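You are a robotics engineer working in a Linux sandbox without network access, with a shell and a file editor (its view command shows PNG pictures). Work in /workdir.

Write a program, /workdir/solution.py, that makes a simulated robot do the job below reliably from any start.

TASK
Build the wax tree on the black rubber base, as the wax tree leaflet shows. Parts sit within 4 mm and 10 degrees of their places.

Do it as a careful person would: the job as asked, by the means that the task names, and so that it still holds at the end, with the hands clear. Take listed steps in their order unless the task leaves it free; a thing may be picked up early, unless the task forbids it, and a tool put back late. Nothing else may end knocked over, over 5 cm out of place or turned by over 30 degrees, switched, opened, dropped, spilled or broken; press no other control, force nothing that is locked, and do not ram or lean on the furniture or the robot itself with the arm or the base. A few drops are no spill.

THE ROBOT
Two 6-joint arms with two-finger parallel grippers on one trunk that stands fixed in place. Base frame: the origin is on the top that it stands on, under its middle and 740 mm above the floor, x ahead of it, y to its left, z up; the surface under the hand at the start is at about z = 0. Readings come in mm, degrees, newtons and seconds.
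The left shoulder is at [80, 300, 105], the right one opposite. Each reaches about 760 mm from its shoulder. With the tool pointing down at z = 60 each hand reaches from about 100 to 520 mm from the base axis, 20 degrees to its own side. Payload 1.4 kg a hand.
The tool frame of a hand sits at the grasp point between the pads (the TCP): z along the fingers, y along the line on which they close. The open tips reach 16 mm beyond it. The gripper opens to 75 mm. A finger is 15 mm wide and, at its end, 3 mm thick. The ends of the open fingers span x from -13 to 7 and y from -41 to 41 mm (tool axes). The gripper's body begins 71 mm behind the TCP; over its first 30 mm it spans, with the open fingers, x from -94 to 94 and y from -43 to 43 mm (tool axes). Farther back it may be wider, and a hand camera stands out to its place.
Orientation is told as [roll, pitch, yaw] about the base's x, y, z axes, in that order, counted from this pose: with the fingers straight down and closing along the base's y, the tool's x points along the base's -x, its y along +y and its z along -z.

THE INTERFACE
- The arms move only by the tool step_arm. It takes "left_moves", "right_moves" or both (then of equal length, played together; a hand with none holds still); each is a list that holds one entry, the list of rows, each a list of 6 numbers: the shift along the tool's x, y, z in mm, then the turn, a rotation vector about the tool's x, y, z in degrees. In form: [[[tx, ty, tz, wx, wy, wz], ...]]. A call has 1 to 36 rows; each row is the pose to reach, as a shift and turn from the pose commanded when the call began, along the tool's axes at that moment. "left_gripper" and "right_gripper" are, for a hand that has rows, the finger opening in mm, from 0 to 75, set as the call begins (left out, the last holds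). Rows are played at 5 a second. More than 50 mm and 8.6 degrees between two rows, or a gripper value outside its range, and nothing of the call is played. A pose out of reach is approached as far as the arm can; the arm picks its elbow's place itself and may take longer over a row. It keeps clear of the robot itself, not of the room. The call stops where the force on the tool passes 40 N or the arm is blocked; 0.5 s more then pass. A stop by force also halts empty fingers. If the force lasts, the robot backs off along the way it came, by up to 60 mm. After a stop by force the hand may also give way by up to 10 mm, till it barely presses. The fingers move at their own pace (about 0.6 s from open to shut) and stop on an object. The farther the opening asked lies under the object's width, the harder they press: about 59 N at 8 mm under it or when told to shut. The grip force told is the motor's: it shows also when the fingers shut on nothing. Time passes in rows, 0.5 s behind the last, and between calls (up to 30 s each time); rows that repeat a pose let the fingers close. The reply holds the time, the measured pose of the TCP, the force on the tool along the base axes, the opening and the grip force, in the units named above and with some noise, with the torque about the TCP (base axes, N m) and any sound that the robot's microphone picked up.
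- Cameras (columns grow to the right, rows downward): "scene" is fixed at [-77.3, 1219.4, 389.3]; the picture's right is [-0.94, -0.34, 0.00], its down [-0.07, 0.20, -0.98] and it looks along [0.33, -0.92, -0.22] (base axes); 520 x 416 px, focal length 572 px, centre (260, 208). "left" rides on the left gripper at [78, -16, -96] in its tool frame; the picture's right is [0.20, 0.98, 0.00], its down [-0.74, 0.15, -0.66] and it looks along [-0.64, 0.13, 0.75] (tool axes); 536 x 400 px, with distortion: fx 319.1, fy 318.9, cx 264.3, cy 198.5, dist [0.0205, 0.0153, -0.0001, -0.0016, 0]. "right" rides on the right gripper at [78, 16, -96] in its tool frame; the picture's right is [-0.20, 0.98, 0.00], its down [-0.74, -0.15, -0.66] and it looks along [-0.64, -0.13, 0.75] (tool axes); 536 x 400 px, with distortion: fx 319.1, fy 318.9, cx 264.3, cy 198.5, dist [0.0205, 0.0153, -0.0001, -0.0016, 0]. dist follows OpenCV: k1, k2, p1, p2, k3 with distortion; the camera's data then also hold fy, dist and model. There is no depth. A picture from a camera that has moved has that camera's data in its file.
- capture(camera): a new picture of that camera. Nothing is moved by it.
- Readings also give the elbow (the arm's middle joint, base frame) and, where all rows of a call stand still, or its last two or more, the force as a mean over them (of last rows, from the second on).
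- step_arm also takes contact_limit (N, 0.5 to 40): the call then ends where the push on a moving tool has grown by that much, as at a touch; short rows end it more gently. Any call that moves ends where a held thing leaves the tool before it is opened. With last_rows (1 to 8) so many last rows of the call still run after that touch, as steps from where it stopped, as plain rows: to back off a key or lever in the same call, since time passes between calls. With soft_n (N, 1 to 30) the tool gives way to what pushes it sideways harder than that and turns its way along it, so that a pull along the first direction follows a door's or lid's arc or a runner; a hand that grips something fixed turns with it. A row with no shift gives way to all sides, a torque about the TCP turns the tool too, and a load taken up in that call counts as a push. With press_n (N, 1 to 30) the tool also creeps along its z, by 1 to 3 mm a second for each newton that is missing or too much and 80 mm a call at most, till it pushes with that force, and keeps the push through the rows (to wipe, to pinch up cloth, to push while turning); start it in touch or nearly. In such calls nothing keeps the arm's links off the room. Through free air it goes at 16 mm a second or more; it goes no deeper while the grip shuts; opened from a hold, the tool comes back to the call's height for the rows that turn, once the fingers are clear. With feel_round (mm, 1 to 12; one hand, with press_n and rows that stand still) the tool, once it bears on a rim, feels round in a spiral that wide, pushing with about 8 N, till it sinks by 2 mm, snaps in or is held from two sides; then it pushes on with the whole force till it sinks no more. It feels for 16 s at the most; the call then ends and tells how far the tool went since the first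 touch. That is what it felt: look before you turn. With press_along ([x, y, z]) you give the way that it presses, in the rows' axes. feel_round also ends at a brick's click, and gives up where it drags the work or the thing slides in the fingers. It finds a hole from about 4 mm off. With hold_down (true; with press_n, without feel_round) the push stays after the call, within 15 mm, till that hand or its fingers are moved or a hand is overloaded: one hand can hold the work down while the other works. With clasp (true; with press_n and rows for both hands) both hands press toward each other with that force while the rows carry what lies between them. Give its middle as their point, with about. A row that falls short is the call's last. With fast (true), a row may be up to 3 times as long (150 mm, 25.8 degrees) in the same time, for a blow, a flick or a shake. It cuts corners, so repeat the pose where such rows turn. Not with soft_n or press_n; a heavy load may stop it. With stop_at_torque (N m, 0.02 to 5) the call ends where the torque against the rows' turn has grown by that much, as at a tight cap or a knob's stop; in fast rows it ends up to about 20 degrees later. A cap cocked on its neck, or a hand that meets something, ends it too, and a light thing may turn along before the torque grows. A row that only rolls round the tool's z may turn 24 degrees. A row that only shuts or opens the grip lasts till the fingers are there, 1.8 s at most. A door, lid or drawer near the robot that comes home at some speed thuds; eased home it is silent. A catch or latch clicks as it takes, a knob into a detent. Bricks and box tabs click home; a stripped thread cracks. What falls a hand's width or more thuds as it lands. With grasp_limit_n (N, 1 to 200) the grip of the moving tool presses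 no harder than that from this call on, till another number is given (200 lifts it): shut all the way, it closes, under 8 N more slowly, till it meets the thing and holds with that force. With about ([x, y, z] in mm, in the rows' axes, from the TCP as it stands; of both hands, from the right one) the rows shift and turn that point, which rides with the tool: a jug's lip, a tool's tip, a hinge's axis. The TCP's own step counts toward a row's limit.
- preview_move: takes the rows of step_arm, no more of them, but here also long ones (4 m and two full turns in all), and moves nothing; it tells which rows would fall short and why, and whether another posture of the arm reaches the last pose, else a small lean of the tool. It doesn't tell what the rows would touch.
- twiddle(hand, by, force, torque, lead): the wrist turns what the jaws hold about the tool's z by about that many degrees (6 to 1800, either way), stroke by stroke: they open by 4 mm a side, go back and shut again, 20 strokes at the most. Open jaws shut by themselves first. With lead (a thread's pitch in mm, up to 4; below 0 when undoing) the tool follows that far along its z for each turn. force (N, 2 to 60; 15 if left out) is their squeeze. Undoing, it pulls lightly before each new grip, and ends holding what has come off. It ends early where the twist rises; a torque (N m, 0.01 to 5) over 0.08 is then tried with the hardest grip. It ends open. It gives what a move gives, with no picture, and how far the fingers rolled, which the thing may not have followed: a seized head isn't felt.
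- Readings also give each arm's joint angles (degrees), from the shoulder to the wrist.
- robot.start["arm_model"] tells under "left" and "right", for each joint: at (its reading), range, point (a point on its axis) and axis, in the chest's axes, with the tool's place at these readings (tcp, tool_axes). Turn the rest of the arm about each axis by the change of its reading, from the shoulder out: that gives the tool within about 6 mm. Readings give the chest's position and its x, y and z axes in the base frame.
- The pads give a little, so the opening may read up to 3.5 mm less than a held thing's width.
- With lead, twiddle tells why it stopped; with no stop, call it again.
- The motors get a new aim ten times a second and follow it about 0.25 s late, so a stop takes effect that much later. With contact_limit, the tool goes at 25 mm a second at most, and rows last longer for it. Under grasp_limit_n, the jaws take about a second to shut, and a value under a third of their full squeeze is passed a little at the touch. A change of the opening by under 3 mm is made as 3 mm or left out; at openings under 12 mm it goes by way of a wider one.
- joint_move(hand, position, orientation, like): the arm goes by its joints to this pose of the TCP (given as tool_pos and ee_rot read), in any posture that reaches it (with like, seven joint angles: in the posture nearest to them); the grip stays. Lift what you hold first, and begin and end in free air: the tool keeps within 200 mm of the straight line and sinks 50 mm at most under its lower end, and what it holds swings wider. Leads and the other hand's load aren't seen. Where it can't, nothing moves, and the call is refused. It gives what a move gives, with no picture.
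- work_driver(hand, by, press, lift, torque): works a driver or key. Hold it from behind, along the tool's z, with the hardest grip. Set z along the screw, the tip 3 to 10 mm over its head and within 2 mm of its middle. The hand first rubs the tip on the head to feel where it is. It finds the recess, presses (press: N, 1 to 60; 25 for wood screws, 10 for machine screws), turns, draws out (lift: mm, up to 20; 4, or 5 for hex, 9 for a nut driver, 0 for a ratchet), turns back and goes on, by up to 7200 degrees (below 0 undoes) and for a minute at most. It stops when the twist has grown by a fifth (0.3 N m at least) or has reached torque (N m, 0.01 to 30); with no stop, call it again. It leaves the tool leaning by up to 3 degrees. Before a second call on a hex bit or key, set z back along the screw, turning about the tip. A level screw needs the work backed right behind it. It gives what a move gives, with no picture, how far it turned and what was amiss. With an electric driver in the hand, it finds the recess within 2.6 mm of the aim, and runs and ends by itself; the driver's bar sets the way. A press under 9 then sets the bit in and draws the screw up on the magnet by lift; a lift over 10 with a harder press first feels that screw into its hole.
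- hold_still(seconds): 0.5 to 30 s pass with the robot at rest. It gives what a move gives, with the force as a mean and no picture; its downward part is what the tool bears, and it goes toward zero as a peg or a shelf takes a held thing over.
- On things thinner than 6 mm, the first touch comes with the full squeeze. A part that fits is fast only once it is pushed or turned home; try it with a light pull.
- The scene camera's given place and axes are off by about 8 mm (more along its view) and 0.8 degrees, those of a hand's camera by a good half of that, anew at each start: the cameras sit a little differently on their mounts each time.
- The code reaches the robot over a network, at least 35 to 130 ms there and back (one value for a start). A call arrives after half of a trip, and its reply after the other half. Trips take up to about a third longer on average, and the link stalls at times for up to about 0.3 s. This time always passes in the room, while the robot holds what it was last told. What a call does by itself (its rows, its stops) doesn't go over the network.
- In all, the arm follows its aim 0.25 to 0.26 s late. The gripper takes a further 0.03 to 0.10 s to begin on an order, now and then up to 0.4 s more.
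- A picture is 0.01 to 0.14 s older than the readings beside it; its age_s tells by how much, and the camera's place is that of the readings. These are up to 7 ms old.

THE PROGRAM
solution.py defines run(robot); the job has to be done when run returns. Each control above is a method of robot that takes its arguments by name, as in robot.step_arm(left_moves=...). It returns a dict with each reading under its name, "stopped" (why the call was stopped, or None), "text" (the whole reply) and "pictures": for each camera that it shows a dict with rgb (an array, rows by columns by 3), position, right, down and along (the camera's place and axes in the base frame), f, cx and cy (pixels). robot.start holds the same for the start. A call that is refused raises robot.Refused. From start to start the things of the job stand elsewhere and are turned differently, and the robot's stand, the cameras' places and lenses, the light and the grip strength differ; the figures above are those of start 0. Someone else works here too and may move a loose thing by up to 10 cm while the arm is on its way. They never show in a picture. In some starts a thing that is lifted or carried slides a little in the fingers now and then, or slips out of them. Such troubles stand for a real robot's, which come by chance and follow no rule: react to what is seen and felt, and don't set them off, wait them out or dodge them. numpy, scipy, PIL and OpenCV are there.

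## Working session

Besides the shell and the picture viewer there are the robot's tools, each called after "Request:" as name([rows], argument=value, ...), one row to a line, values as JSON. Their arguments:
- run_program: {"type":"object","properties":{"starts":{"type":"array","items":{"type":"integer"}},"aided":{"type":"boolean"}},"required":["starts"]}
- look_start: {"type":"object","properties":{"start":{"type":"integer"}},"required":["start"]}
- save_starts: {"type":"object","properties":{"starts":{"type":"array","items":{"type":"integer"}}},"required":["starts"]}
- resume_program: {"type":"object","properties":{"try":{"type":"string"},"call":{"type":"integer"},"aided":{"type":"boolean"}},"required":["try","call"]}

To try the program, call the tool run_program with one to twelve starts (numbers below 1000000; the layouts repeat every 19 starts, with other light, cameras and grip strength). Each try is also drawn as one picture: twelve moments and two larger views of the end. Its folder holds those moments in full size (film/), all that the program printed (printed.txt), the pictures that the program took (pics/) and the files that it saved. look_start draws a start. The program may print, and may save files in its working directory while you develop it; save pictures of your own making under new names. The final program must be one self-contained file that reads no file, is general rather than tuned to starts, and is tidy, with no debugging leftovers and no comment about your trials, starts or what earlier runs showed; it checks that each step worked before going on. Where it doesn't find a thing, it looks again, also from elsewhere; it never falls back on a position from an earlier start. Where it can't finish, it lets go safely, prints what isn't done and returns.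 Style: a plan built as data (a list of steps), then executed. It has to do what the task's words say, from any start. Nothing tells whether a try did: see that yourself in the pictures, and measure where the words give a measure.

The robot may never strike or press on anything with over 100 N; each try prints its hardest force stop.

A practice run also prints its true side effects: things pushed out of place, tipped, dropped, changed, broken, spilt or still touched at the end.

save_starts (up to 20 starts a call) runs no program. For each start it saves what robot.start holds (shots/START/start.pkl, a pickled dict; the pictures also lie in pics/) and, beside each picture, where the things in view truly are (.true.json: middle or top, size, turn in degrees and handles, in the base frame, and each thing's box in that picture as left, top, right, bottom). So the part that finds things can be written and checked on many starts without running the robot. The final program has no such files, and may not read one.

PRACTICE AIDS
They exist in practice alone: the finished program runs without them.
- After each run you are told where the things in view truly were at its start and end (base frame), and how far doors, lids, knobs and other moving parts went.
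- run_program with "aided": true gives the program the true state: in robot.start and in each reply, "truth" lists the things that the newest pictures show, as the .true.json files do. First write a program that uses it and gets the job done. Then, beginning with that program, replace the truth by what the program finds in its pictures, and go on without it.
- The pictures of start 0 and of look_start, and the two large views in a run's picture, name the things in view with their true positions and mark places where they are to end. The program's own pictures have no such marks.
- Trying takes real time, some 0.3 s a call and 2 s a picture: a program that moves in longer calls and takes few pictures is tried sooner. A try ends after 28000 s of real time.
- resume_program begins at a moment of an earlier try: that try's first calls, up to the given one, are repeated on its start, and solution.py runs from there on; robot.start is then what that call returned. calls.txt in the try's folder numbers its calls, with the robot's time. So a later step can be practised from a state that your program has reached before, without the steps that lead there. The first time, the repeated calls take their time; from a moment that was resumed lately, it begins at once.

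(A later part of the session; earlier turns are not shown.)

```bash
cd /workdir && cat src/a_* src/b_* src/c_*
```

```text
"""Builds the wax tree on the rubber base.

The arms are soft and their readings are off by degrees, so all is done by eye: the outlines of the parts are fitted in
the hand cameras' pictures, one Kalman filter holds the parts' poses and the arms' errors, and a hand is nudged until the
part that it holds is seen to be in place. Lengths are in mm, angles in degrees.
"""
import itertools
from collections import Counter, namedtuple

import cv2
import numpy as np
from scipy.linalg import block_diag
from scipy.spatial import ConvexHull
from scipy.spatial.transform import Rotation


class Trouble(Exception):
    """A step did not work out."""


# ---------------------------------------------------------------- geometry

X, Y, Z = np.eye(3)
RAD = np.pi / 180
norm, inv = np.linalg.norm, np.linalg.inv


def unit(v):
    return v / np.maximum(norm(v, axis=-1, keepdims=True), 1e-9)


def wrap(angle, period=360):
    return (angle + period / 2) % period - period / 2


def heading(v):
    return np.arctan2(v[..., 1], v[..., 0]) / RAD


def shift(v):
    T = np.eye(4)
    T[:3, 3] = v
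    return T


def turn(v):
    """The pose for a rotation vector, or a stack of poses for many."""
    v = np.asarray(v, float) * RAD
    T = np.zeros(v.shape[:-1] + (4, 4))
    T[..., :3, :3], T[..., 3, 3] = cv2.Rodrigues(v)[0] if v.ndim == 1 else Rotation.from_rotvec(v).as_matrix(), 1
    return T


def motion(six):
    """The pose for a shift and a rotation vector."""
    T = turn(six[3:])
    T[:3, 3] = six[:3]
    return T


def six_of(T):
    return np.concatenate([T[..., :3, 3], Rotation.from_matrix(T[..., :3, :3]).as_rotvec() / RAD], axis=-1)


def carry(T, points):
    """Points moved by a pose, or by each pose of a stack."""
    if T.ndim == 2:
        return points @ T[:3, :3].T + T[:3, 3]
    return points @ T[:, :3, :3].transpose(0, 2, 1) + T[:, None, :3, 3]


def adjoint(T):
    """Takes a small motion told in the frame T into the frame that T is told in."""
    R, (x, y, z) = T[:3, :3], T[:3, 3]
    A = np.zeros((6, 6))
    A[:3, :3] = A[3:, 3:] = R
    A[:3, 3:] = np.array([[0, -z, y], [z, 0, -x], [-y, x, 0]]) @ R * RAD
    return A


def lean(T):
    """Angle between a pose's z and the z of its frame."""
    return np.arccos(np.clip(T[..., 2, 2], -1, 1)) / RAD


def variance(sigmas):
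    return np.diag(np.square(sigmas, dtype=float))


def shift_variance(way):
    return np.pad(np.outer(way, way), (0, 3))


def level_variance(T, sigmas):
    """The covariance in the axes of T for deviations that are told along the table's axes."""
    back = block_diag(T[:3, :3].T, T[:3, :3].T)
    return back @ variance(sigmas) @ back.T


def grid(*axes):
    return np.array(list(itertools.product(*axes)), float)
# ---------------------------------------------------------------- solids

class Shape:
    """A solid made of convex pieces, each given by its corners."""

    def __init__(self, pieces):
        self.points = np.vstack(pieces)
        bounds = np.cumsum([0] + [len(piece) for piece in pieces])
        self.pieces = [slice(a, b) for a, b in zip(bounds, bounds[1:])]
        planes, ends, sides = [], [], []
        for piece in self.pieces:
            hull = ConvexHull(self.points[piece])
            normals = hull.equations[:, :3]
            face, other = np.repeat(np.arange(len(normals)), 3), hull.neighbors.ravel()
            crease = (face < other) & ((normals[face] * normals[other]).sum(1) < 1 - 1e-7)
            ends.append(hull.simplices[:, [[1, 2], [0, 2], [0, 1]]].reshape(-1, 2)[crease] + piece.start)
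            sides.append(np.stack([normals[face[crease]], normals[other[crease]]], 1))
            planes.append(np.unique(hull.equations.round(5), axis=0))
        self.ends, self.sides = np.vstack(ends), np.vstack(sides)
        self.planes = np.vstack(planes).astype(np.float32)
        self.first_planes = np.cumsum([0] + [len(p) for p in planes[:-1]])
        self.middle = (self.points.min(0) + self.points.max(0)) / 2
        self.radius = norm(self.points - self.middle, axis=1).max()

    def hit(self, eye, rays):
        """How far each ray goes from the eye till it meets the solid."""
        reach = np.full(len(rays), np.inf)
        to = self.middle - eye
        near = to @ to - (rays @ to) ** 2 < self.radius ** 2
        if near.any():
            rate = self.planes[:, :3] @ rays[near].T.astype(np.float32)
            rate[rate == 0] = 1e-9
            t = -(self.planes @ np.r_[eye, 1]).astype(np.float32)[:, None] / rate
            enter = np.maximum.reduceat(np.where(rate < 0, t, 0), self.first_planes)
            leave = np.minimum.reduceat(np.where(rate > 0, t, np.inf), self.first_planes)
            reach[near] = np.where(enter < leave, enter, np.inf).min(0)
        return reach

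    def outline(self, eye, step):
        """Points on the pieces' outlines, `step` radians apart as the eye sees them, and their outward normals."""
        a, b = self.points[self.ends[:, 0]], self.points[self.ends[:, 1]]
        on = (self.sides * (a - eye)[:, None]).sum(2).prod(1) < 0
        a, b = a[on], b[on]
        across = np.cross(unit(a - eye), unit(b - eye))
        outward = unit(across) * np.sign((across * self.sides[on].sum(1)).sum(1))[:, None]
        length = norm(across, axis=1)
        total = np.cumsum(length)
        at = np.arange(step / 2, length.sum() - 1e-9, step)
        i = np.searchsorted(total, at)
        share = ((total[i] - at) / length[i])[:, None]
        return a[i] * share + b[i] * (1 - share), outward[i]

    def distance(self, points):
        """A lower bound of each point's distance from the solid."""
        beyond = self.planes[:, :3] @ points.T.astype(np.float32) + self.planes[:, 3:]
        return np.min([piece.max(0) for piece in np.split(beyond, self.first_planes[1:])], axis=0)


def lathe(profile, sides=20):
    angles = np.arange(sides) * 2 * np.pi / sides
    widen = 1 + (np.pi / sides) ** 2 / 6
    return np.array([[widen * r * np.cos(a), widen * r * np.sin(a), z] for r, z in profile for a in angles])


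def slab(polygon, half):
    return np.array([[x, y, z] for x, z in polygon for y in (-half, half)])


def bevelled(outer, inner, half, bevel):
    return np.vstack([slab(outer, half - bevel), slab(inner, half)])


def arc(radius, height, angles):
    return np.c_[radius * np.sin(np.radians(angles)), height - radius * np.cos(np.radians(angles))]


def band(outer, inner, half, bevel):
    inset = unit(outer - inner) * bevel
    pairs = [slice(i, i + 2) for i in range(len(outer) - 1)]
    return [bevelled(np.r_[outer[p], inner[p]], np.r_[(outer - inset)[p], (inner + inset)[p]], half, bevel) for p in pairs]


# ---------------------------------------------------------------- the kit
# A part's frame has its origin at the part's lower end and its z upward along the tree; flat parts lie in its x-z plane.

Kind = namedtuple('Kind', 'colour shape balls period foot lying grips depth')
Grip = namedtuple('Grip', 'height width headings cost')
Kind.__doc__ = """balls: spheres that wrap it; period: the turn after which it looks the same (0: round); foot: its height
where it is kept; lying: its tilts and rolls when it has fallen over; depth: how far it slides into or onto its seat."""

SPOKES = [turn(72 * k * Z) for k in range(5)]
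CUP_CIRCLE = 31
ALL_ROUND = range(0, 360, 10)


def peg(top):
    return lathe([(5, top - 12), (5, top - 1.5), (3.7, top)])


def stem(top):
    return lathe([(1.5, 0), (2.05, 0.7), (2.05, top)], 12)


def wheel_pieces():
    cup = lathe([(5, 0), (5, 12.4)], 16) + CUP_CIRCLE * Y
    spoke = carry(turn(-90 * X), lathe([(2.75, 7), (2.75, 28)], 12)) + 3 * Z
    return [lathe([(9.5, 0), (9.5, 46)], 28), peg(57)] + [carry(T, piece) for T in SPOKES for piece in (cup, spoke)]


def ring_pieces():
    angles = np.linspace(0, 360, 21)
    head = bevelled(grid((-5.56, 5.56), (34.94, 37.56)), grid((-5.15, 5.15), (35.35, 37.15)), 4.18, 0.41)
    return [stem(15.8), head] + band(arc(11.05, 25.84, angles), arc(8.73, 25.84, angles), 3.02, 0.69)


def crescent_pieces():
    span = np.linspace(-1, 1, 13)
    return [stem(15.7)] + band(arc(11.51, 26.2, 110.9 * span), arc(7.49, 27.56, 102.5 * span), 2.91, 0.31)


def drop_pieces():
    side = [(6.79, 18.4), (8.6, 24.52), (7.15, 27.83)]
    polygon = np.array([(0, 14.17), (0, 37.74)] + side + [(-x, z) for x, z in side])
    return [stem(16.2), bevelled(polygon, polygon - 0.5 * unit(polygon - [0, 24]), 2.93, 0.5)]


def star_pieces():
    rays = [slab(np.r_[arc(16.6, 30.1, [a]), arc(7.5, 30.1, [a - 36, a + 36, a + 180])], 2.9) for a in range(180, 540, 72)]
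    return [lathe([(9.5, 0), (9.5, 15.2)], 28), lathe([(4, 14), (4, 30)], 12)] + rays


def mirrored(balls):
    return np.array([(side * x, 0, z, radius) for x, z, radius in balls for side in ((-1, 1) if x else (0,))], float)


def pattern(colour, pieces, balls, face_height, widest_height, width):
    grips = [Grip(face_height, 6, (0, 180), 0), Grip(widest_height, width, (90, 270), 8)]
    return Kind(colour, Shape(pieces), mirrored(balls + [(0, 3, 3), (0, 10, 4)]), 180, 5, [(90, 0)], grips, 9)


KINDS = {
    'base': Kind('black', Shape([lathe([(55.2, 0), (55.2, 18)], 64), lathe([(14, 17), (9, 26)])]),
                 np.array([(0, 0, 15, 12)] + [(x, y, 7, 13) for x, y in arc(45, 0, range(0, 360, 24))]), 0, 0, [], [], 0),
    'button': Kind('red', Shape([lathe([(3.8, 0), (4.95, 1.4), (4.95, 19)]), lathe([(9.5, 18), (9.5, 30)], 28), peg(41)]),
                   mirrored([(0, 6, 6.5), (0, 24, 11), (0, 36, 6)]), 0, 0, [(90, 0)],
                   [Grip(25, 19, ALL_ROUND, 0)], 18),
    'wheel': Kind('red', Shape(wheel_pieces()),
                  np.array([(0, 0, z, 10.5) for z in (9, 19, 29, 40)] + [(0, 0, 52, 6)]
                           + [(*carry(T, CUP_CIRCLE * Y + 6 * Z), 7.5) for T in SPOKES]), 72, 0, [(120, 0)],
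                  [Grip(34, 19, ALL_ROUND, 0)], 11),
    'star': Kind('pink', Shape(star_pieces()), mirrored([(0, 8, 11), (6, 22, 7), (9, 33, 7), (0, 41, 6)]), 180, 0,
                 [(90, 0), (97, 35), (97, -35)], [Grip(29, 7, (0, 180), 0), Grip(9, 19, (90, 270), 12)], 11),
    'ring': pattern('blue', ring_pieces(), [(5.5, 21, 6), (5.5, 32, 6)], 28, 25.8, 22),
    'crescent': pattern('green', crescent_pieces(), [(8, 26, 5), (4, 19, 5)], 21.5, 26, 23),
    'drop': pattern('yellow', drop_pieces(), [(4, 23, 5.5), (0, 32, 5.5)], 25, 24.5, 17),
}
BOARD = Shape([grid((-15, 15), (-15, 15), (0, 15.5))])  # the bit of its board round a pattern's stem
# ---------------------------------------------------------------- the arms' build
# Joints, from the foot out: swing, shoulder, elbow, wrist pitch, wrist side, roll.

FEET = {'left': (60, 300, 0), 'right': (60, -300, 0)}
LOWEST, HIGHEST = np.array([-145, -85, 8, -88, -88, -118]), np.array([145, 115, 173, 88, 88, 118])
STIFFNESS = np.array([80, 80, 80, 10, 10, 10]) * RAD  # N m for a degree
SHOULDER = np.eye(6)[1]
FINGERS_DOWN = np.diag([-1.0, 1, -1, 1])
PINCH = np.array([-1, 0, 9])  # the point between the pads that holds a part


def finger(side):
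    """A finger with its pad at y = 0, from sections of (front z, back x, back z, inner and outer y at front and back)."""
    sections = [(14.79, -5.99, 14.79, -0.36, 2.92, -0.36, 3.07), (-11.83, -30.14, -11.83, 0.91, 7.63, 0.91, 7.36),
                (-52.33, -82.61, -69.66, 2.84, 24.46, 3.67, 32.03), (-55, -80, -60, 2.97, 25.4, 3.2, 12)]
    corners = [[(6.4, a, z), (6.4, b, z), (x, c, back), (x, d, back)] for z, x, back, a, b, c, d in sections]
    return Shape([np.array(a + b) * [1, side, 1] for a, b in zip(corners, corners[1:])])


FINGERS = {side: finger(side) for side in (-1, 1)}
PALM = Shape([grid((-94, 9), (-56, 56), (-58, -100))])
HAND = Shape([PALM.points, grid((60, 104), (-30, 30), (-84, -122)), grid((-120, 0), (-40, 40), (-100, -200))])
SELF_BALLS = np.array([(x, side * y, z, r) for side in (-1, 1)  # the robot keeps these off the axes of its own links
                       for x, y, z, r in [(84, 14, -115, 53), (-14, 45, -77, 62), (-4, 44, -6, 46)]])


def forward(joints):
    """The tool's pose in the frame of the foot, and the places of shoulder, elbow and the two wrist joints."""
    swing, shoulder, elbow, pitch, side, roll = np.moveaxis(np.radians(joints), -1, 0)[..., None]
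    out, across = np.cos(swing) * X + np.sin(swing) * Y, np.cos(swing) * Y - np.sin(swing) * X

    def way(angle):
        return np.sin(angle) * out + np.cos(angle) * Z

    wrist, level = way(shoulder + elbow + pitch), way(shoulder + elbow + pitch + np.pi / 2)
    links = [105.05 * Z + 20 * out, 264 * way(shoulder), 252.24 * way(shoulder + elbow - 13.76 * RAD), 74 * wrist]
    knots = np.cumsum(np.stack(links, -2), -2)
    z, sideways = np.cos(side) * wrist + np.sin(side) * across, np.cos(side) * across - np.sin(side) * wrist
    x, y = np.cos(roll) * level + np.sin(roll) * sideways, np.cos(roll) * sideways - np.sin(roll) * level
    T = np.zeros(x.shape[:-1] + (4, 4))
    T[..., :3, :] = np.stack([x, y, z, knots[..., 3, :] + 44 * x + 166.3 * z], -1)
    T[..., 3, 3] = 1
    return T, knots


def inverse(T):
    """The joints for tool poses in the frame of the foot; for a pose too far away the elbow is outside its range."""
    x, z = T[..., :3, 0], T[..., :3, 2]
    centre = T[..., :3, 3] - 44 * x - 166.3 * z - 105.05 * Z
    out = unit(centre * [1, 1, 0])
    across = np.cross(Z, out)
    slope = np.arctan2((z * out).sum(-1), z[..., 2]) % (2 * np.pi)
    level = np.cos(slope)[..., None] * out - np.sin(slope)[..., None] * Z
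    roll = np.arctan2((x * np.cross(z, level)).sum(-1), (x * level).sum(-1))
    far, high = (centre * out).sum(-1) - 74 * np.sin(slope) - 20, centre[..., 2] - 74 * np.cos(slope)
    cosine = (far ** 2 + high ** 2 - 264 ** 2 - 252.24 ** 2) / (2 * 264 * 252.24)
    bend = np.arccos(np.clip(cosine, -1, 1))
    shoulder = np.arctan2(far, high) - np.arctan2(252.24 * np.sin(bend), 264 + 252.24 * cosine)
    elbow = np.where(cosine < 0.97, bend + 13.76 * RAD, 0)
    side = np.arcsin(np.clip((z * across).sum(-1), -1, 1))
    return np.stack([heading(out) * RAD, shoulder, elbow, slope - shoulder - elbow, side, roll], -1) / RAD


def leeway(joints):
    """About how many degrees are left till a joint's range ends or the hand meets its own arm."""
    T, knots = forward(joints)
    balls = np.einsum('...ij,kj->...ki', T[..., :3, :3], SELF_BALLS[:, :3]) + T[..., None, :3, 3] - knots[..., :1, :]
    left = np.minimum(joints - LOWEST, HIGHEST - joints).min(-1)
    for link, girth in (knots[..., 1:2, :] - knots[..., :1, :], 0), (-knots[..., :1, :], 11):
        along = np.clip((balls * link).sum(-1) / (link * link).sum(-1), 0, 1)[..., None]
        left = np.minimum(left, (norm(balls - along * link, axis=-1) - SELF_BALLS[:, 3] - girth).min(-1) / 3)
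    return left


def jacobian(joints):
    """The tool's motion in its own axes for a degree of each joint."""
    T = forward(joints + 0.01 * np.eye(7, 6, -1))[0]
    return six_of(inv(T[0]) @ T[1:]).T / 0.01


def weight_torque(joints):
    T, knots = forward(joints + 0.01 * np.eye(7, 6, -1))
    energy = 9.81e-3 * (knots[..., 2] @ [0.7, 1.2, 0.725, 0.625] + 0.75 * T[:, 2] @ [-40, 0, -95, 1])
    return (energy[1:] - energy[0]) / (0.01 * RAD)


def friction(joints):
    """By how many degrees each joint trails its aim, as it turns backward and as it turns forward."""
    load = weight_torque(joints) / STIFFNESS
    return np.array([0.45, 0.48, 0.5, 0.78, 0.66, 0.78]) + 0.15 * np.abs(load) + np.outer([-0.025, 0.025], load)


def raised(joints, height):
    """The joints that have the pads higher up; the hand tips as far as it must to get there."""
    pinch = forward(joints)[0] @ shift(PINCH)
    across = carry(turn(joints[0] * Z), Y) @ pinch[:3, :3]
    tips = np.arange(-30, 31, 2)
    options = inverse(shift(height * Z) @ pinch @ turn(np.outer(tips, across)) @ shift(-PINCH))
    return options[np.argmax(np.minimum(leeway(options), 3) - np.abs(tips) / 100)]


def grasp_pose(height, yaw, tilt):
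    """The tool's pose when it pinches an upright axis at a height; a positive tilt lowers the camera."""
    return shift(height * Z) @ turn(np.multiply.outer(yaw, Z)) @ turn(np.multiply.outer(tilt, -Y)) @ FINGERS_DOWN @ shift(-PINCH)
```

```bash
cd /workdir && cat src/d_* src/e_*
```

```text
# ---------------------------------------------------------------- what is believed

class Belief:
    """An extended Kalman filter; each frame owns some rows of its covariance."""

    def __init__(self):
        self.frames = []
        self.spread = np.zeros((0, 0))

    def add(self, frame, spread):
        frame.rows = len(self.spread) + np.arange(len(spread))
        self.frames.append(frame)
        self.spread = block_diag(self.spread, spread)

    def remove(self, frame):
        self.frames.remove(frame)
        self.spread = np.delete(np.delete(self.spread, frame.rows, 0), frame.rows, 1)
        for other in self.frames:
            if other.rows[0] > frame.rows[0]:
                other.rows = other.rows - len(frame.rows)

    def measure(self, sensitivity, surprise, noise):
        shared = sensitivity @ self.spread
        gain = np.linalg.solve(shared @ sensitivity.T + noise, shared).T
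        self.spread -= gain @ shared
        self.spread = (self.spread + self.spread.T) / 2
        step = gain @ surprise
        for frame in self.frames:
            frame.correct(step[frame.rows])


class Frame:
    """An uncertain pose that rides on another frame, or on the table if it has no parent."""

    def __init__(self, belief, parent, pose, spread):
        self.belief, self.parent, self.pose = belief, parent, pose
        self.effect = np.eye(6)
        belief.add(self, spread)

    def correct(self, step):
        self.pose = self.pose @ motion(step)

    def place(self):
        return self.parent.place() @ self.pose if self.parent else self.pose

    def sensitivity(self):
        """How this frame moves, in its own axes, with each unknown of the filter."""
        if self.parent:
            rates = adjoint(inv(self.pose)) @ self.parent.sensitivity()
        else:
            rates = np.zeros((6, len(self.belief.spread)))
        rates[:, self.rows] += self.effect
        return rates

    def seen_from(self, other):
        """This frame's pose in another one, and that pose's sensitivity."""
        if other is None:
            return self.place(), self.sensitivity()
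        pose = inv(other.place()) @ self.place()
        return pose, self.sensitivity() - adjoint(inv(pose)) @ other.sensitivity()

    def loosen(self, spread):
        self.belief.spread[np.ix_(self.rows, self.rows)] += spread

    def attach(self, parent):
        self.pose, rates = self.seen_from(parent)
        self.parent = parent
        spread = self.belief.spread
        spread[self.rows] = rates @ spread
        spread[:, self.rows] = spread @ rates.T


class Tool(Frame):
    """The tool's true pose. A joint is off by a fixed angle, by its give and its play under load, and by chance."""

    CHANCE = np.array([0.12, 0.07, 0.07, 0.09, 0.09, 0.1])

    def __init__(self, belief, foot):
        sigmas = np.r_[2, 1, 1, 2.5, 2.5, 4, [0.02] * 3, [0.05] * 3, [0.1] * 6, self.CHANCE]
        super().__init__(belief, foot, np.eye(4), variance(sigmas))
        self.errors = np.outer([0, -0.05, -0.08, 0], np.ones(6))
        self.joints, self.causes = np.zeros(6), np.ones((4, 6))

    def offset(self):
        return (self.errors * self.causes).sum(0)

    def correct(self, step):
        self.errors += step.reshape(4, 6)
        self.pose = forward(self.joints + self.offset())[0]

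    def doubt(self):
        self.loosen(variance(np.r_[[0.03] * 6, [0] * 12, self.CHANCE]))

    def follow(self, joints, aim):
        """Takes the joints' readings after a move."""
        load = weight_torque(joints) / STIFFNESS + aim - joints
        self.joints, self.causes[1], self.causes[2] = joints, load, np.tanh(load / 0.3)
        self.errors[3] = 0
        chance, spread = self.rows[18:], self.belief.spread
        spread[chance] = 0
        spread[:, chance] = 0
        self.loosen(variance(np.r_[[0.015] * 6, [0] * 12, self.CHANCE]))
        self.pose = forward(joints + self.offset())[0]
        self.effect = np.tile(jacobian(joints + self.offset()), 4) * self.causes.ravel()


class Thing(Frame):
    """A part of the kit. It lies loose, rides on a tool, or sits on another thing."""

    def __init__(self, belief, name, pose, spread):
        super().__init__(belief, None, pose, spread)
        self.name = name
        self.eyes = []  # places, well apart, from which it was seen
        self.misses = 0  # pictures in a row that should have shown it and did not
        self.sought = 0  # how often a camera was pointed at it to make sure of it

    @property
    def kind(self):
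        return KINDS[self.name]

    def stack(self):
        """This thing and those that it sits on."""
        return [self] + (self.parent.stack() if isinstance(self.parent, Thing) else [])

    def middle(self):
        return carry(self.place(), self.kind.shape.middle)

    def balls(self):
        return np.c_[carry(self.place(), self.kind.balls[:, :3]), self.kind.balls[:, 3]]
# ---------------------------------------------------------------- pictures

COLOURS = {  # the hues at which a likeness sets in, is full, wanes and ends; the saturations at which it sets in and is full
    'red': ((338, 348, 369, 380), (0.15, 0.5)), 'pink': ((285, 315, 345, 356), (0.07, 0.3)),
    'yellow': ((33, 43, 62, 80), (0.15, 0.55)), 'green': ((60, 95, 155, 185), (0.07, 0.33)),
    'blue': ((180, 205, 245, 300), (0.12, 0.4))}

Solid = namedtuple('Solid', 'colour shape pose')
Fit = namedtuple('Fit', 'pose information pull share count')


class Lens:
    def __init__(self, data):
        self.focal = np.array([data['f'], data.get('fy', data['f'])])
        self.centre = np.array([data['cx'], data['cy']]) - 0.4
        self.distortion = np.array(data.get('dist', np.zeros(5)), float)
        self.size = np.array(data['rgb'].shape[1::-1])

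    def pixels(self, points):
        x, y = np.moveaxis(points[..., :2] / np.maximum(points[..., 2:], 1), -1, 0)
        k1, k2, p1, p2, k3 = self.distortion
        r = np.minimum(x * x + y * y, 1.5)
        swell = 1 + r * (k1 + r * (k2 + r * k3)) + np.clip(2 * p1 * y + 2 * p2 * x, -0.02, 0.02)
        return np.stack([x * swell + p2 * r, y * swell + p1 * r], -1) * self.focal + self.centre

    def ray(self, pixel):
        ray = Z.copy()
        for _ in range(4):
            ray[:2] += (pixel - self.pixels(ray)) / self.focal
        return ray

    def shows(self, pixels, margin):
        return ((pixels > margin) & (pixels < self.size - 1 - margin)).all(-1)

    def paint(self, solids):
        canvas = np.zeros(self.size[::-1], np.uint8)
        for _, shape, pose in solids:
            points = carry(pose, shape.points)
            corners = (8 * self.pixels(points)).astype(np.int32)
            for piece in shape.pieces:
                if points[piece, 2].min() > 15:
                    cv2.fillConvexPoly(canvas, cv2.convexHull(corners[piece]), 1, shift=3)
        return canvas


def grown(mask, pixels):
    return cv2.dilate(mask, cv2.getStructuringElement(cv2.MORPH_ELLIPSE, (2 * pixels + 1,) * 2))


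def sample(image, pixels):
    return cv2.remap(image, pixels.astype(np.float32), None, cv2.INTER_LINEAR, borderMode=cv2.BORDER_REPLICATE)


class Picture(Lens):
    """A picture in which solids, posed in the camera's frame, are fitted by their outlines."""

    def __init__(self, data):
        super().__init__(data)
        tints = unit(data['rgb'][::8, ::8].reshape(-1, 3) + 1.0) * 3 ** 0.5
        greys = tints[np.argsort(np.ptp(tints, axis=1))[:len(tints) * 3 // 4]]
        self.rgb = (data['rgb'] / np.median(greys, axis=0)).astype(np.float32)
        hue, saturation, value = cv2.split(cv2.cvtColor(cv2.GaussianBlur(self.rgb, (0, 0), 0.7), cv2.COLOR_RGB2HSV))
        chroma = saturation * value
        self.likeness = {'black': -4 * np.log(value + 10)}
        self.masks = {'black': np.float32((value < 0.42 * np.percentile(value[::4, ::4], 70)) & (chroma < 16))}
        for colour, (hues, (pale, full)) in COLOURS.items():
            by_hue = np.interp(range(361), hues, (0, 1, 1, 0), period=360).astype(np.float32)[hue.astype(int)]
            self.likeness[colour] = by_hue * np.clip((chroma / (value + 8) - pale) / (full - pale), 0, 1)
            self.masks[colour] = np.float32(self.likeness[colour] > 0.55)

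    def contour(self, solid, others):
        """The points of a solid's outline, in its own frame, that stand out clearly, and their normals."""
        colour, shape, pose = solid
        points, normals = shape.outline(inv(pose)[:3, 3], (2 + shape.radius / 50) / self.focal[0])
        seen = carry(pose, points)
        keep = np.flatnonzero((seen[:, 2] > 25) & self.shows(self.pixels(seen), 5))
        for other in [solid] + others:
            sight, outward = unit(seen[keep]), normals[keep] @ pose[:3, :3].T / self.focal[0]
            rays = unit(np.vstack([sight + pixels * outward for pixels in (0.3, 2.5, -2)]))
            eye = inv(other.pose)
            reach = other.shape.hit(eye[:3, 3], rays @ eye[:3, :3].T).reshape(3, -1)
            hidden = (reach < norm(seen[keep], axis=1)).any(0) & (other is not solid)
            blends = np.isfinite(reach[:2]).any(0) & (other.colour == colour)
            keep = keep[~hidden & ~blends]
        return points[keep], normals[keep]

    def project(self, pose, points, normals):
        """Pixels and normals of outline points, and how far each moves along its normal as the solid moves."""
        seen = carry(pose, points)
        pixels = self.pixels(seen)
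        outward = unit(self.pixels(seen + 0.1 * normals @ pose[:3, :3].T) - pixels)
        scaled = outward * self.focal
        slope = np.c_[scaled, -(scaled * seen[:, :2]).sum(1) / seen[:, 2]] / seen[:, 2:] @ pose[:3, :3]
        return pixels, outward, np.c_[slope, np.cross(points, slope) * RAD]

    def edges(self, colour, pixels, outward, reach):
        """How far along each normal the colour ends, and whether it does so within reach."""
        def profile(image, start, steps):
            return sample(image, pixels[:, None] + outward[:, None] * (start[:, None] + steps)[..., None])

        steps = np.arange(-reach - 2, reach + 2.1, 0.5)
        middles, start = steps[2:-2], np.zeros(len(pixels))
        if colour == 'black':
            inside = -np.sqrt(profile(self.rgb, start, steps).mean(2)) / 5
        else:
            inside = profile(self.likeness[colour], start, steps)
        drop = inside[:, :-4] - inside[:, 4:]
        offset, found = middles[(drop * (2 * reach + 1 - np.abs(middles))).argmax(1)], drop.max(1) > 0.18
        steps = np.arange(-2.5, 2.6, 0.5)
        for _ in range(2):
            colours = profile(self.rgb, offset, steps)
            colours *= (colours / (colours.mean((1, 2), keepdims=True) + 1)) ** 0.4 / 1.4  # blur favours the bright side
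            if colour != 'black':
                colours -= 0.8 * colours.mean(2, keepdims=True)
            contrast = colours[:, 0] - colours[:, -1]
            fall = np.maximum(((colours[:, :-2] - colours[:, 2:]) * unit(contrast)[:, None]).sum(2), 0) ** 3 + 1e-6
            offset = offset + fall @ steps[1:-1] / fall.sum(1)
        return offset + (0.15 if colour == 'black' else 0.07), found & (norm(contrast, axis=1) > 12)

    def search(self, solid, points, normals, spread):
        """The pose, among those that the covariance allows, at which the outline best encloses the colour."""
        pixels, outward, rates = self.project(solid.pose, points, normals)
        drift = np.stack([self.pixels(carry(solid.pose @ motion(step), points)) - pixels for step in np.eye(6)])
        few = slice(None, None, 1 + len(points) // 90)
        root = np.linalg.cholesky(spread)
        doubt = norm(rates @ root, axis=1).mean()
        draws = np.random.default_rng(0).normal(size=(1500, 6))
        draws[0] = 0
        best = np.zeros(6)
        for scale, count in (1.3, 1500), (0.5, 600), (0.2, 300), (0.1, 200):
            blur = np.clip(doubt * scale / 6, 0.8, 5)
            mask = cv2.GaussianBlur(self.likeness[solid.colour], (0, 0), blur)
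            tried = best + scale * draws[:count]
            moved = pixels[few] + np.tensordot(tried @ root.T, drift[:, few], 1)
            step = (1 + blur) * outward[few]
            score = np.clip(sample(mask, moved - step) - sample(mask, moved + step), -0.5, 1).mean(1)
            best = tried[np.argmax(score - 0.004 * (tried ** 2).sum(1))]
        return solid.pose @ motion(root @ best)

    def fit(self, solid, spread, others, search=False):
        """Fits a solid whose pose is known up to a covariance. Gives None if too little of it is in view."""
        spread = spread + 1e-6 * np.eye(6)
        prior, pose = inv(spread), solid.pose
        points, normals = self.contour(solid, others)
        if search and len(points) >= 14:
            pose = self.search(solid, points, normals, spread)
        traced = solid.pose
        for reach in (5, 4, 3, 2, 2) if search else (4, 3, 2):
            if np.abs(six_of(inv(traced) @ pose)).max() > 2:
                traced = pose
                points, normals = self.contour(solid._replace(pose=pose), others)
            if len(points) < 14:
                return None
            pixels, outward, rates = self.project(pose, points, normals)
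            offset, found = self.edges(solid.colour, pixels, outward, reach)
            weight = found / (1 + (offset / (0.12 * reach ** 2)) ** 2) / 0.5 ** 2
            rates, gone = np.c_[rates, np.ones(len(rates))], six_of(inv(solid.pose) @ pose)
            table = (rates.T * weight) @ np.c_[rates, offset + rates[:, :6] @ gone]
            table = table[:6] - np.outer(table[:6, 6], table[6]) / (table[6, 6] + 0.15 ** -2)  # edges share a bias
            information, pull = table[:, :6], table[:, 7]
            step = np.linalg.solve(information + prior, pull)
            pose = solid.pose @ motion(step)
        share = np.mean(found & (np.abs(offset - rates[:, :6] @ (step - gone)) < 1))
        return Fit(pose, information, pull, share, len(points))

    def match(self, solid, evidence, box):
        """Slides a solid's silhouette over a box of the picture. Gives the best score, up to 1, and that shift."""
        silhouette = self.paint([solid])
        x, y, width, height = cv2.boundingRect(silhouette)
        left, top, box_width, box_height, area = box
        if not 0.35 * area < cv2.countNonZero(silhouette) < 2.5 * area:
            return 0, np.zeros(2)
        inside = np.pad(silhouette[y:y + height, x:x + width], 4)
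        rim = grown(inside, 4) - grown(inside, 1)
        kernel = (inside / inside.sum() - rim / rim.sum()).astype(np.float32)
        size = np.maximum([box_width, box_height], [width, height]) + np.abs([box_width - width, box_height - height]) + 16
        corner = np.array([left + box_width // 2, top + box_height // 2]) - size // 2
        window = cv2.warpAffine(evidence, np.c_[np.eye(2), -corner], tuple(size.tolist()))
        _, score, _, at = cv2.minMaxLoc(cv2.matchTemplate(window, kernel, cv2.TM_CCORR))
        return score, corner + at + 4 - (x, y)
```

```bash
cd /workdir && cat src/f_* src/g_*
```

```text
# ---------------------------------------------------------------- moving an arm

class Arm:
    KICK = np.array([2, 1.45, 1.4, 1.35, 1.5, 1.35])  # a jerk of one row stirs a joint at this many times its friction
    YIELD = np.array([0.45, 0.65, 0.65, 0.45, 0.4, 0.4])  # and the joint follows this share of the rest
    FINEST = np.array([0.08, 0.2, 0.2, 0.06, 0.06, 0.06])  # give or take this much

    def __init__(self, robot, side, belief):
        self.robot, self.side, self.stand = robot, side, shift(FEET[side])
        data = robot.start['pictures'][side]
        eye = shift(data['position'])
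        eye[:3, :3] = Rotation.from_matrix(np.c_[data['right'], data['down'], data['along']]).as_matrix()
        self.foot = Frame(belief, None, self.stand, variance([2, 2, 3, 0.7, 0.9, 0.01]))
        self.tool = Tool(belief, self.foot)
        self.camera = Frame(belief, self.tool, inv(self.told(robot.start)) @ eye, variance([3, 3, 5, 0.4, 0.4, 0.4]))
        self.lens = Lens(data)
        self.kicks, self.drags = np.array([self.KICK, self.KICK]), np.ones((2, 6))
        self.held, self.finger_fits = None, 0
        self.aim = inverse(inv(self.stand) @ self.told(robot.start))
        self.read(robot.start)

    def told(self, reply):
        pose = shift(reply[f'{self.side}_tool_pos'])
        pose[:3, :3] = Rotation.from_euler('xyz', reply[f'{self.side}_ee_rot'], degrees=True).as_matrix()
        return pose @ FINGERS_DOWN

    def read(self, reply):
        """Takes the joints from their own readings and from the tool's, which together are finer than either."""
        self.angles, self.opening = list(reply[f'{self.side}_joint angles']), reply[f'{self.side}_opening']
        self.force = np.array(reply[f'{self.side}_contact_force'])
        mirror = 1 if self.side == 'right' else -1
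        rough = (np.delete(self.angles, 2) - [0, 0, 0, 0, 90, 0]) * [mirror, 1, 1, 1, -mirror, mirror]
        weights = np.repeat([0.3, 0.75], 3)
        miss = six_of(inv(self.stand @ forward(rough)[0]) @ self.told(reply)) * weights
        rates = jacobian(rough) * weights[:, None]
        self.joints = rough + np.linalg.solve(rates.T @ rates + np.eye(6), rates.T @ miss)
        self.tool.follow(self.joints, self.aim)

    def solve(self, poses):
        """The readings at which the tool truly has these poses."""
        return inverse(inv(self.foot.place()) @ poses) - self.tool.offset()

    def poses(self, joints):
        return self.foot.place() @ forward(joints + self.tool.offset())[0]

    def rates(self, point):
        """How a point of the tool moves and turns, along the table's axes, for a degree of each joint."""
        frame = self.tool.place() @ shift(point)
        return adjoint(shift(-frame[:3, 3]) @ self.tool.place()) @ jacobian(self.joints + self.tool.offset())

    def solids(self):
        tool = self.tool.place()
        fingers = [Solid('black', shape, tool @ shift(side * self.opening / 2 * Y)) for side, shape in FINGERS.items()]
        return fingers + [Solid('black', PALM, tool)]

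    def settle(self):
        """Sets the aim to where the arm is, so that rows count from a known pose."""
        pose = self.stand @ forward(self.joints)[0]
        angles = Rotation.from_matrix((pose @ FINGERS_DOWN)[:3, :3]).as_euler('xyz', degrees=True)
        self.aim = self.joints
        try:
            self.read(self.robot.joint_move(hand=self.side, position=pose[:3, 3].tolist(), orientation=angles.tolist(),
                                            like=self.angles))
        except self.robot.Refused:
            print(f'The {self.side} arm goes on from where it is read.')

    def play(self, rows, opening=None, **options):
        """Plays rows of joint angles, with more rows between those that lie too far apart."""
        rows = np.vstack([self.aim, *rows])
        poses = forward(rows)[0]
        steps = six_of(inv(poses[:-1]) @ poses[1:])
        parts = 1 + np.maximum(norm(steps[:, :3], axis=1) / 47, norm(steps[:, 3:], axis=1) / 8.2).astype(int)
        rows = np.vstack([np.linspace(a, b, n + 1)[1:] for a, b, n in zip(rows, rows[1:], parts)])
        if opening is not None:
            options[f'{self.side}_gripper'] = float(opening)
        for chunk in np.array_split(rows, -(-len(rows) // 36)):
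            moves = six_of(inv(forward(self.aim)[0]) @ forward(chunk)[0])
            reply = self.robot.step_arm(**{f'{self.side}_moves': [moves.tolist()]}, **options)
            self.aim = chunk[-1]
            self.read(reply)
            if reply['stopped']:
                self.settle()
                raise Trouble(f"the {self.side} arm was stopped: {reply['stopped']}")

    def grip(self, opening, **options):
        self.play([self.aim] * 2, opening, **options)

    def lead(self, joints, way):
        """How far the aim has to be ahead of joints that are to move in a way."""
        back, forth = friction(joints) * self.drags
        return np.where(way > 0, forth, -back) * (way != 0)

    def course(self, goal, pace, straight):
        """The rows that lead to a posture, on the shortest way for the joints or for the tool."""
        way = goal - self.joints
        poses = forward(np.linspace(self.joints, goal, 9))[0]
        steps = 8 * six_of(inv(poses[:-1]) @ poses[1:])
        count = 2 + int(max(norm(steps[:, :3], axis=1).max() / 26, norm(steps[:, 3:], axis=1).max() / 5) / pace)
        halfway = inverse(poses[0] @ motion(six_of(inv(poses[0]) @ poses[-1]) / 2))
        bow = 4 * (halfway - self.joints - way / 2) * straight
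        shares = (1 - np.cos(np.linspace(0, np.pi, count + 1)[1:, None])) / 2
        slopes = way + (1 - 2 * shares) * bow
        return self.joints + shares * (way + (1 - shares) * bow) + self.lead(goal, slopes * (np.abs(slopes) > 0.3))

    def glide(self, goal, opening=None, pace=1.0, straight=False):
        """Goes to a posture, and learns from where the joints stop how much they drag."""
        rows = self.course(goal, pace, straight)
        self.play([rows, rows[-1], goal], opening)
        short, lead = goal - self.joints, rows[-1] - goal
        if np.abs(short).max() > 3:
            self.settle()
            raise Trouble(f'the {self.side} arm fell short')
        lesson = np.clip(short * lead / (lead ** 2 + 0.01), -0.4, 0.4)
        self.drags = np.clip(self.drags + 0.2 * lesson * [lead < 0, lead > 0], 0.5, 2)

    def lift(self, height):
        self.glide(raised(self.joints, height), pace=0.4, straight=True)

    def press(self, goal, point, force):
        """Goes to a posture nearby and bears down at a point of the tool. Then it lets up and stays where it is."""
        lead = -force * self.rates(point)[2] / (1000 * RAD * STIFFNESS)
        rows = self.course(goal, 0.15, False)
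        self.play([rows, rows[-1] + lead / 2] + [rows[-1] + lead] * 2)
        self.play([self.joints])

    def sink(self, point, depth):
        """Lowers a point of the tool by the shoulder alone, on a known arc, while friction locks the other joints."""
        self.nudge(-SHOULDER * depth / self.rates(point)[2, 1])

    def nudge(self, change):
        """Turns joints by a little. Small turns are made as jerks, whose size is learnt from how far the joints follow."""
        start, sign, size = self.joints, np.sign(change), np.abs(change)
        jerked, which = size < 0.6, ((sign > 0).astype(int), np.arange(6))
        lag, lead = friction(start)[which], self.lead(start, change * ~jerked)
        first = np.where(jerked, sign * (self.kicks[which] * lag + size / self.YIELD), lead + 0.7 * change)
        self.play([start + row for row in [first] + [lead + change] * (0 if jerked.all() else 3) + [change]])
        followed = (self.joints - start) * sign
        lesson = np.clip(0.4 * (size - followed) / self.YIELD, -0.3, 0.3) / lag + 0.08 * (followed < 0.04)
        self.kicks[which] = np.clip(self.kicks[which] + lesson * jerked * (size > 0), 0.8, 2.8)

    def strictness(self, point, tolerance):
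        """Like `rates`, in tolerances; a shift sideways counts as it will be when the shoulder has made up the height."""
        rates = self.rates(point)
        slant = rates[:, 1] / rates[2, 1] * [1, 1, 0, 1, 1, 1]
        return (rates - np.outer(slant, rates[2])) / np.array(tolerance)[:, None]

    def mend(self, goal, rates):
        """Nudges the arm toward a posture, by those few joints that promise the most. Tells whether any did."""
        error = rates @ (goal - self.joints)
        chosen = grid(*[(0, 1)] * 6)
        changes = chosen * (np.linalg.pinv(rates * chosen[:, None]) @ error)
        scatter = chosen * np.clip(0.06 + 0.35 * np.abs(changes), self.FINEST, 0.25) * norm(rates, axis=0)
        change = changes[np.argmin(((error - changes @ rates.T) ** 2 + scatter ** 2).sum(1))]
        if leeway(self.joints + change) < 0:
            raise Trouble(f'the {self.side} arm does not reach that far')
        if change.any():
            self.nudge(change / max(1, np.abs(change).max() / 4))
        return change.any()
# ---------------------------------------------------------------- seeing

class World:
    """The arms and the things that their cameras have found."""

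    BOARD_TOP = 14
    SHOVE = [4, 4, 0.05, 0.1, 0.1, 6]  # how a thing may move on the table,
    WOBBLE = [0.3, 0.3, 0.6, 3, 3, 4]  # in its seat,
    SLIDE = [3, 0.3, 3, 3, 9, 3]  # and in the fingers, along the tool's axes

    def __init__(self, robot):
        self.robot, self.belief, self.things = robot, Belief(), []
        self.arms = [Arm(robot, side, self.belief) for side in FEET]

    def other(self, arm):
        return self.arms[arm is self.arms[0]]

    def loose(self, name):
        """The things of a name that lie on their own and were seen there from two places."""
        return [thing for thing in self.things if thing.name == name and not thing.parent and len(thing.eyes) > 1]

    def borne(self, thing):
        return [other for other in self.things if thing in other.stack()[1:]]

    @staticmethod
    def slide(thing, sigmas):
        """The covariance for a held thing that shifts and turns between the pads, along the tool's axes."""
        effect = adjoint(inv(thing.pose) @ shift(PINCH))
        return effect @ variance(sigmas) @ effect.T

    def jolt(self, thing):
        """The covariance for how a thing may have moved on its own, if it is not where it was."""
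        if isinstance(thing.parent, Tool):
            return self.slide(thing, self.SLIDE)
        return variance(self.WOBBLE) if thing.parent else level_variance(thing.pose, self.SHOVE)

    def forget(self, thing):
        self.things.remove(thing)
        self.belief.remove(thing)
        for arm in self.arms:
            if arm.held is thing:
                arm.held = None

    def solids(self, arm):
        """The solids of the hands, and of each thing that may be in view, in the frame of an arm's camera."""
        back = inv(arm.camera.place())

        def in_view(solid):
            middle = carry(solid.pose, solid.shape.middle)
            return (np.abs(middle[:2]) < middle[2] * arm.lens.centre / arm.lens.focal + 1.3 * solid.shape.radius).all()

        hands = [solid._replace(pose=back @ solid.pose) for each in self.arms for solid in each.solids()]
        things = {thing: Solid(thing.kind.colour, thing.kind.shape, back @ thing.place()) for thing in self.things}
        return list(filter(in_view, hands)), {thing: solid for thing, solid in things.items() if in_view(solid)}

    def capture(self, arm):
        return Picture(self.robot.capture(camera=arm.side)['pictures'][arm.side])

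    def learn(self, rates, fit, floor):
        """The measurement that a fit amounts to, where it is no better than a floor; and how surprising it is."""
        strength, axes = np.linalg.eigh(fit.information)
        axes, strength = axes[:, strength > 1e-3].T, strength[strength > 1e-3]
        sensitivity, surprise = axes @ rates, axes @ fit.pull / strength
        noise = np.diag(1 / strength) + axes @ floor @ axes.T
        oddness = surprise @ np.linalg.solve(sensitivity @ self.belief.spread @ sensitivity.T + noise, surprise)
        return (sensitivity, surprise, noise), oddness

    def find_fingers(self, picture, arm):
        """Finds how a camera sits on its hand from the outline of the fingers."""
        pieces = [shape.points[piece] + side * arm.opening / 2 * Y for side, shape in FINGERS.items() for piece in shape.pieces]
        pose, rates = arm.tool.seen_from(arm.camera)
        roots = Solid('black', Shape([grid((-90, 5), (-80, 80), (-42, -100))]), pose)
        fit = picture.fit(Solid('black', Shape(pieces), pose), rates @ self.belief.spread @ rates.T, [roots], True)
        if fit and fit.share > 0.72:
            self.belief.measure(*self.learn(rates, fit, variance([0.3] * 3 + [0.25] * 3))[0])
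            arm.finger_fits += 1

    def look(self, arm, explore=False):
        """Takes a picture and brings the belief up to date. Gives the things that were seen."""
        picture = self.capture(arm)
        if arm.finger_fits < 3 and arm.opening > 70:
            self.find_fingers(picture, arm)
        eye = arm.camera.place()[:3, 3]
        ranges = {thing: norm(thing.middle() - eye) for thing in self.solids(arm)[1]}
        near = sorted((thing for thing in ranges if ranges[thing] < 450), key=ranges.get)[:None if explore else 14]
        near.sort(key=lambda thing: (len(thing.eyes) < 2, thing.misses > 0, ranges[thing] / thing.kind.shape.radius ** 0.5))
        seen = []
        for thing in near:
            found = self.track(picture, arm, thing, seen)
            if found:
                seen.append(thing)
                thing.misses = 0
                if all(norm(eye - before) > 40 for before in thing.eyes):
                    thing.eyes.append(eye)
            elif found is not None:
                thing.misses += 1
                if thing.misses >= min(len(thing.eyes), 3) and not thing.parent and not self.borne(thing):
                    self.forget(thing)
        if explore:
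            self.discover(picture, arm)
        return seen

    def hiding(self, arm, thing):
        """The solids that may hide some of a thing."""
        hands, things = self.solids(arm)
        solids = hands + [solid for other, solid in things.items() if other is not thing]
        place = thing.place()
        if thing.kind.foot and place[2, 3] < self.BOARD_TOP and lean(place) < 30:
            solids.append(Solid('wood', BOARD, inv(arm.camera.place()) @ shift(place[:3, 3] * [1, 1, 0])))
        return solids

    def track(self, picture, arm, thing, seen):
        """Fits a thing in a picture that has shown others. Gives whether it is there, or None if the picture cannot tell."""
        kind = thing.kind
        pose, rates = thing.seen_from(arm.camera)
        solid, others = Solid(kind.colour, kind.shape, pose), self.hiding(arm, thing)
        spread, sight = rates @ self.belief.spread @ rates.T, inv(pose)[:3, 3]
        scale = picture.focal[0] / norm(sight)
        fit = picture.fit(solid, spread, others, search=scale * (np.diag(spread) @ [1, 1, 1, 0.3, 0.3, 0]) ** 0.5 > 3)
        if fit is None or fit.count < 0.45 * scale * kind.shape.radius:
            return None
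        plain = fit.count > 1.2 * scale * kind.shape.radius and scale > 0.9
        movable = list(itertools.takewhile(lambda each: each not in seen, thing.stack()))
        if fit.share < 0.8:
            jolts = sum(rates[:, each.rows] @ self.jolt(each) @ rates[:, each.rows].T for each in movable)
            second = picture.fit(solid, 3 * spread + jolts, others, search=True)
            if second and second.share > max(fit.share + 0.1, 0.72) and second.count > 0.7 * fit.count:
                fit = second
        if fit.share < 0.62:
            return False if plain and fit.share < 0.5 else None
        floor = variance([0.05, 0.05, 0.05, 0.25, 0.25, 0.4 if kind.period else 1000]) + shift_variance(0.002 * sight)
        for boldness in 0.3, 1, 4:
            measurement, oddness = self.learn(rates, fit, floor)
            if oddness < 25:
                break
            for each in movable:
                each.loosen(boldness * self.jolt(each))
            if not seen:
                arm.tool.doubt()
            if len(thing.eyes) < 3:
                thing.eyes.clear()
        self.belief.measure(*measurement)
        return True

    def discover(self, picture, arm):
        """Tries to explain each patch of colour that no known thing accounts for."""
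        hands, things = self.solids(arm)
        free = 1 - grown(picture.paint(hands + list(things.values())), 2)
        for colour, mask in picture.masks.items():
            mask = cv2.morphologyEx(mask, cv2.MORPH_CLOSE, np.ones((9, 9))) if colour == 'black' else mask
            patches = cv2.morphologyEx(mask.astype(np.uint8) * free, cv2.MORPH_OPEN, np.ones((9, 9) if colour == 'black' else (1, 1)))
            boxes = cv2.connectedComponentsWithStats(patches)[2][1:]
            for box in sorted(boxes[boxes[:, 4] > 70].tolist(), key=lambda box: -box[4])[:8]:
                for score, name, pose in self.guesses(picture, arm, colour, (mask - 0.5) * free, box)[:2]:
                    if score > 0.5 and self.admit(picture, arm, name, pose):
                        break

    @staticmethod
    def rests(kind):
        """The ways in which a kind stands or lies on the table or on a board, each at many headings."""
        yield [shift(kind.foot * Z) @ turn(yaw * Z) for yaw in range(0, max(kind.period, 1), 12)]
        for tilt, roll in kind.lying:
            pose = turn(tilt * X) @ turn(roll * Z)
            pose[2, 3] = -carry(pose, kind.shape.points)[:, 2].min()
            yield [turn(yaw * Z) @ pose for yaw in range(0, 360, 15)]

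    def guesses(self, picture, arm, colour, evidence, box):
        """For each way of resting, the pose that best explains a patch, as (score, name, pose); the best comes first."""
        camera, found = arm.camera.place(), []

        def put(pose, shape, pixel):
            middle, ray = carry(pose, shape.middle), camera[:3, :3] @ picture.ray(pixel)
            reach = np.clip((middle[2] - camera[2, 3]) / min(ray[2], -0.01), 60, 480)
            return shift((camera[:3, 3] + reach * ray - middle) * [1, 1, 0]) @ pose

        def slid(pose, shape):
            solid = Solid(colour, shape, inv(camera) @ pose)
            score, move = picture.match(solid, evidence, box)
            return score, put(pose, shape, picture.pixels(carry(solid.pose, shape.middle)) + move)

        centre = np.array(box[:2]) + np.array(box[2:4]) / 2
        if -430 * unit(camera[:3, :3] @ picture.ray(centre))[2] < camera[2, 3] - 30:
            return found
        for name, kind in KINDS.items():
            for poses in self.rests(kind) if kind.colour == colour else ():
                score, pose = max((slid(put(pose, kind.shape, centre), kind.shape) for pose in poses), key=lambda pair: pair[0])
                if score > 0.3:
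                    score, pose = slid(pose, kind.shape)
                    found.append((score - 0.05 * (lean(pose) > 30), name, pose))
        return sorted(found, key=lambda guess: -guess[0])

    def admit(self, picture, arm, name, pose):
        """Adds a thing if its outline fits near a guessed pose."""
        kind, camera = KINDS[name], arm.camera.place()
        resting = [0.15, 0.3, 0.3] if lean(pose) < 30 else [6, 10, 10]
        thing = Thing(self.belief, name, pose, level_variance(pose, [4, 4, *resting, 10]))
        self.things.append(thing)
        seen, rates = thing.seen_from(arm.camera)
        sight, others = inv(seen)[:3, 3], self.hiding(arm, thing)
        sight = sight / (pose[2, :3] @ sight)
        height = pose[2, :3] @ (rates @ self.belief.spread @ rates.T)[:3, :3] @ pose[2, :3]
        spread = level_variance(pose, [2, 2, 0.1, resting[1] + 1, resting[2] + 1, 10]) + height * shift_variance(sight)
        fit = picture.fit(Solid(kind.colour, kind.shape, seen), spread, others, search=True)
        scale = picture.focal[0] / norm(pose[:3, 3] - camera[:3, 3])
        if fit is None or fit.share < 0.75 or fit.count < 1.1 * scale * kind.shape.radius:
            self.forget(thing)
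            return False
        thing.loosen(level_variance(pose, [60, 60, 0, 0, 0, 20]))
        self.belief.measure(*self.learn(rates, fit, variance([0.3, 0.3, 0.3, 1, 1, 2 if kind.period else 1000])
                                        + shift_variance(2 * sight))[0])
        thing.eyes.append(camera[:3, 3])
        return True
```

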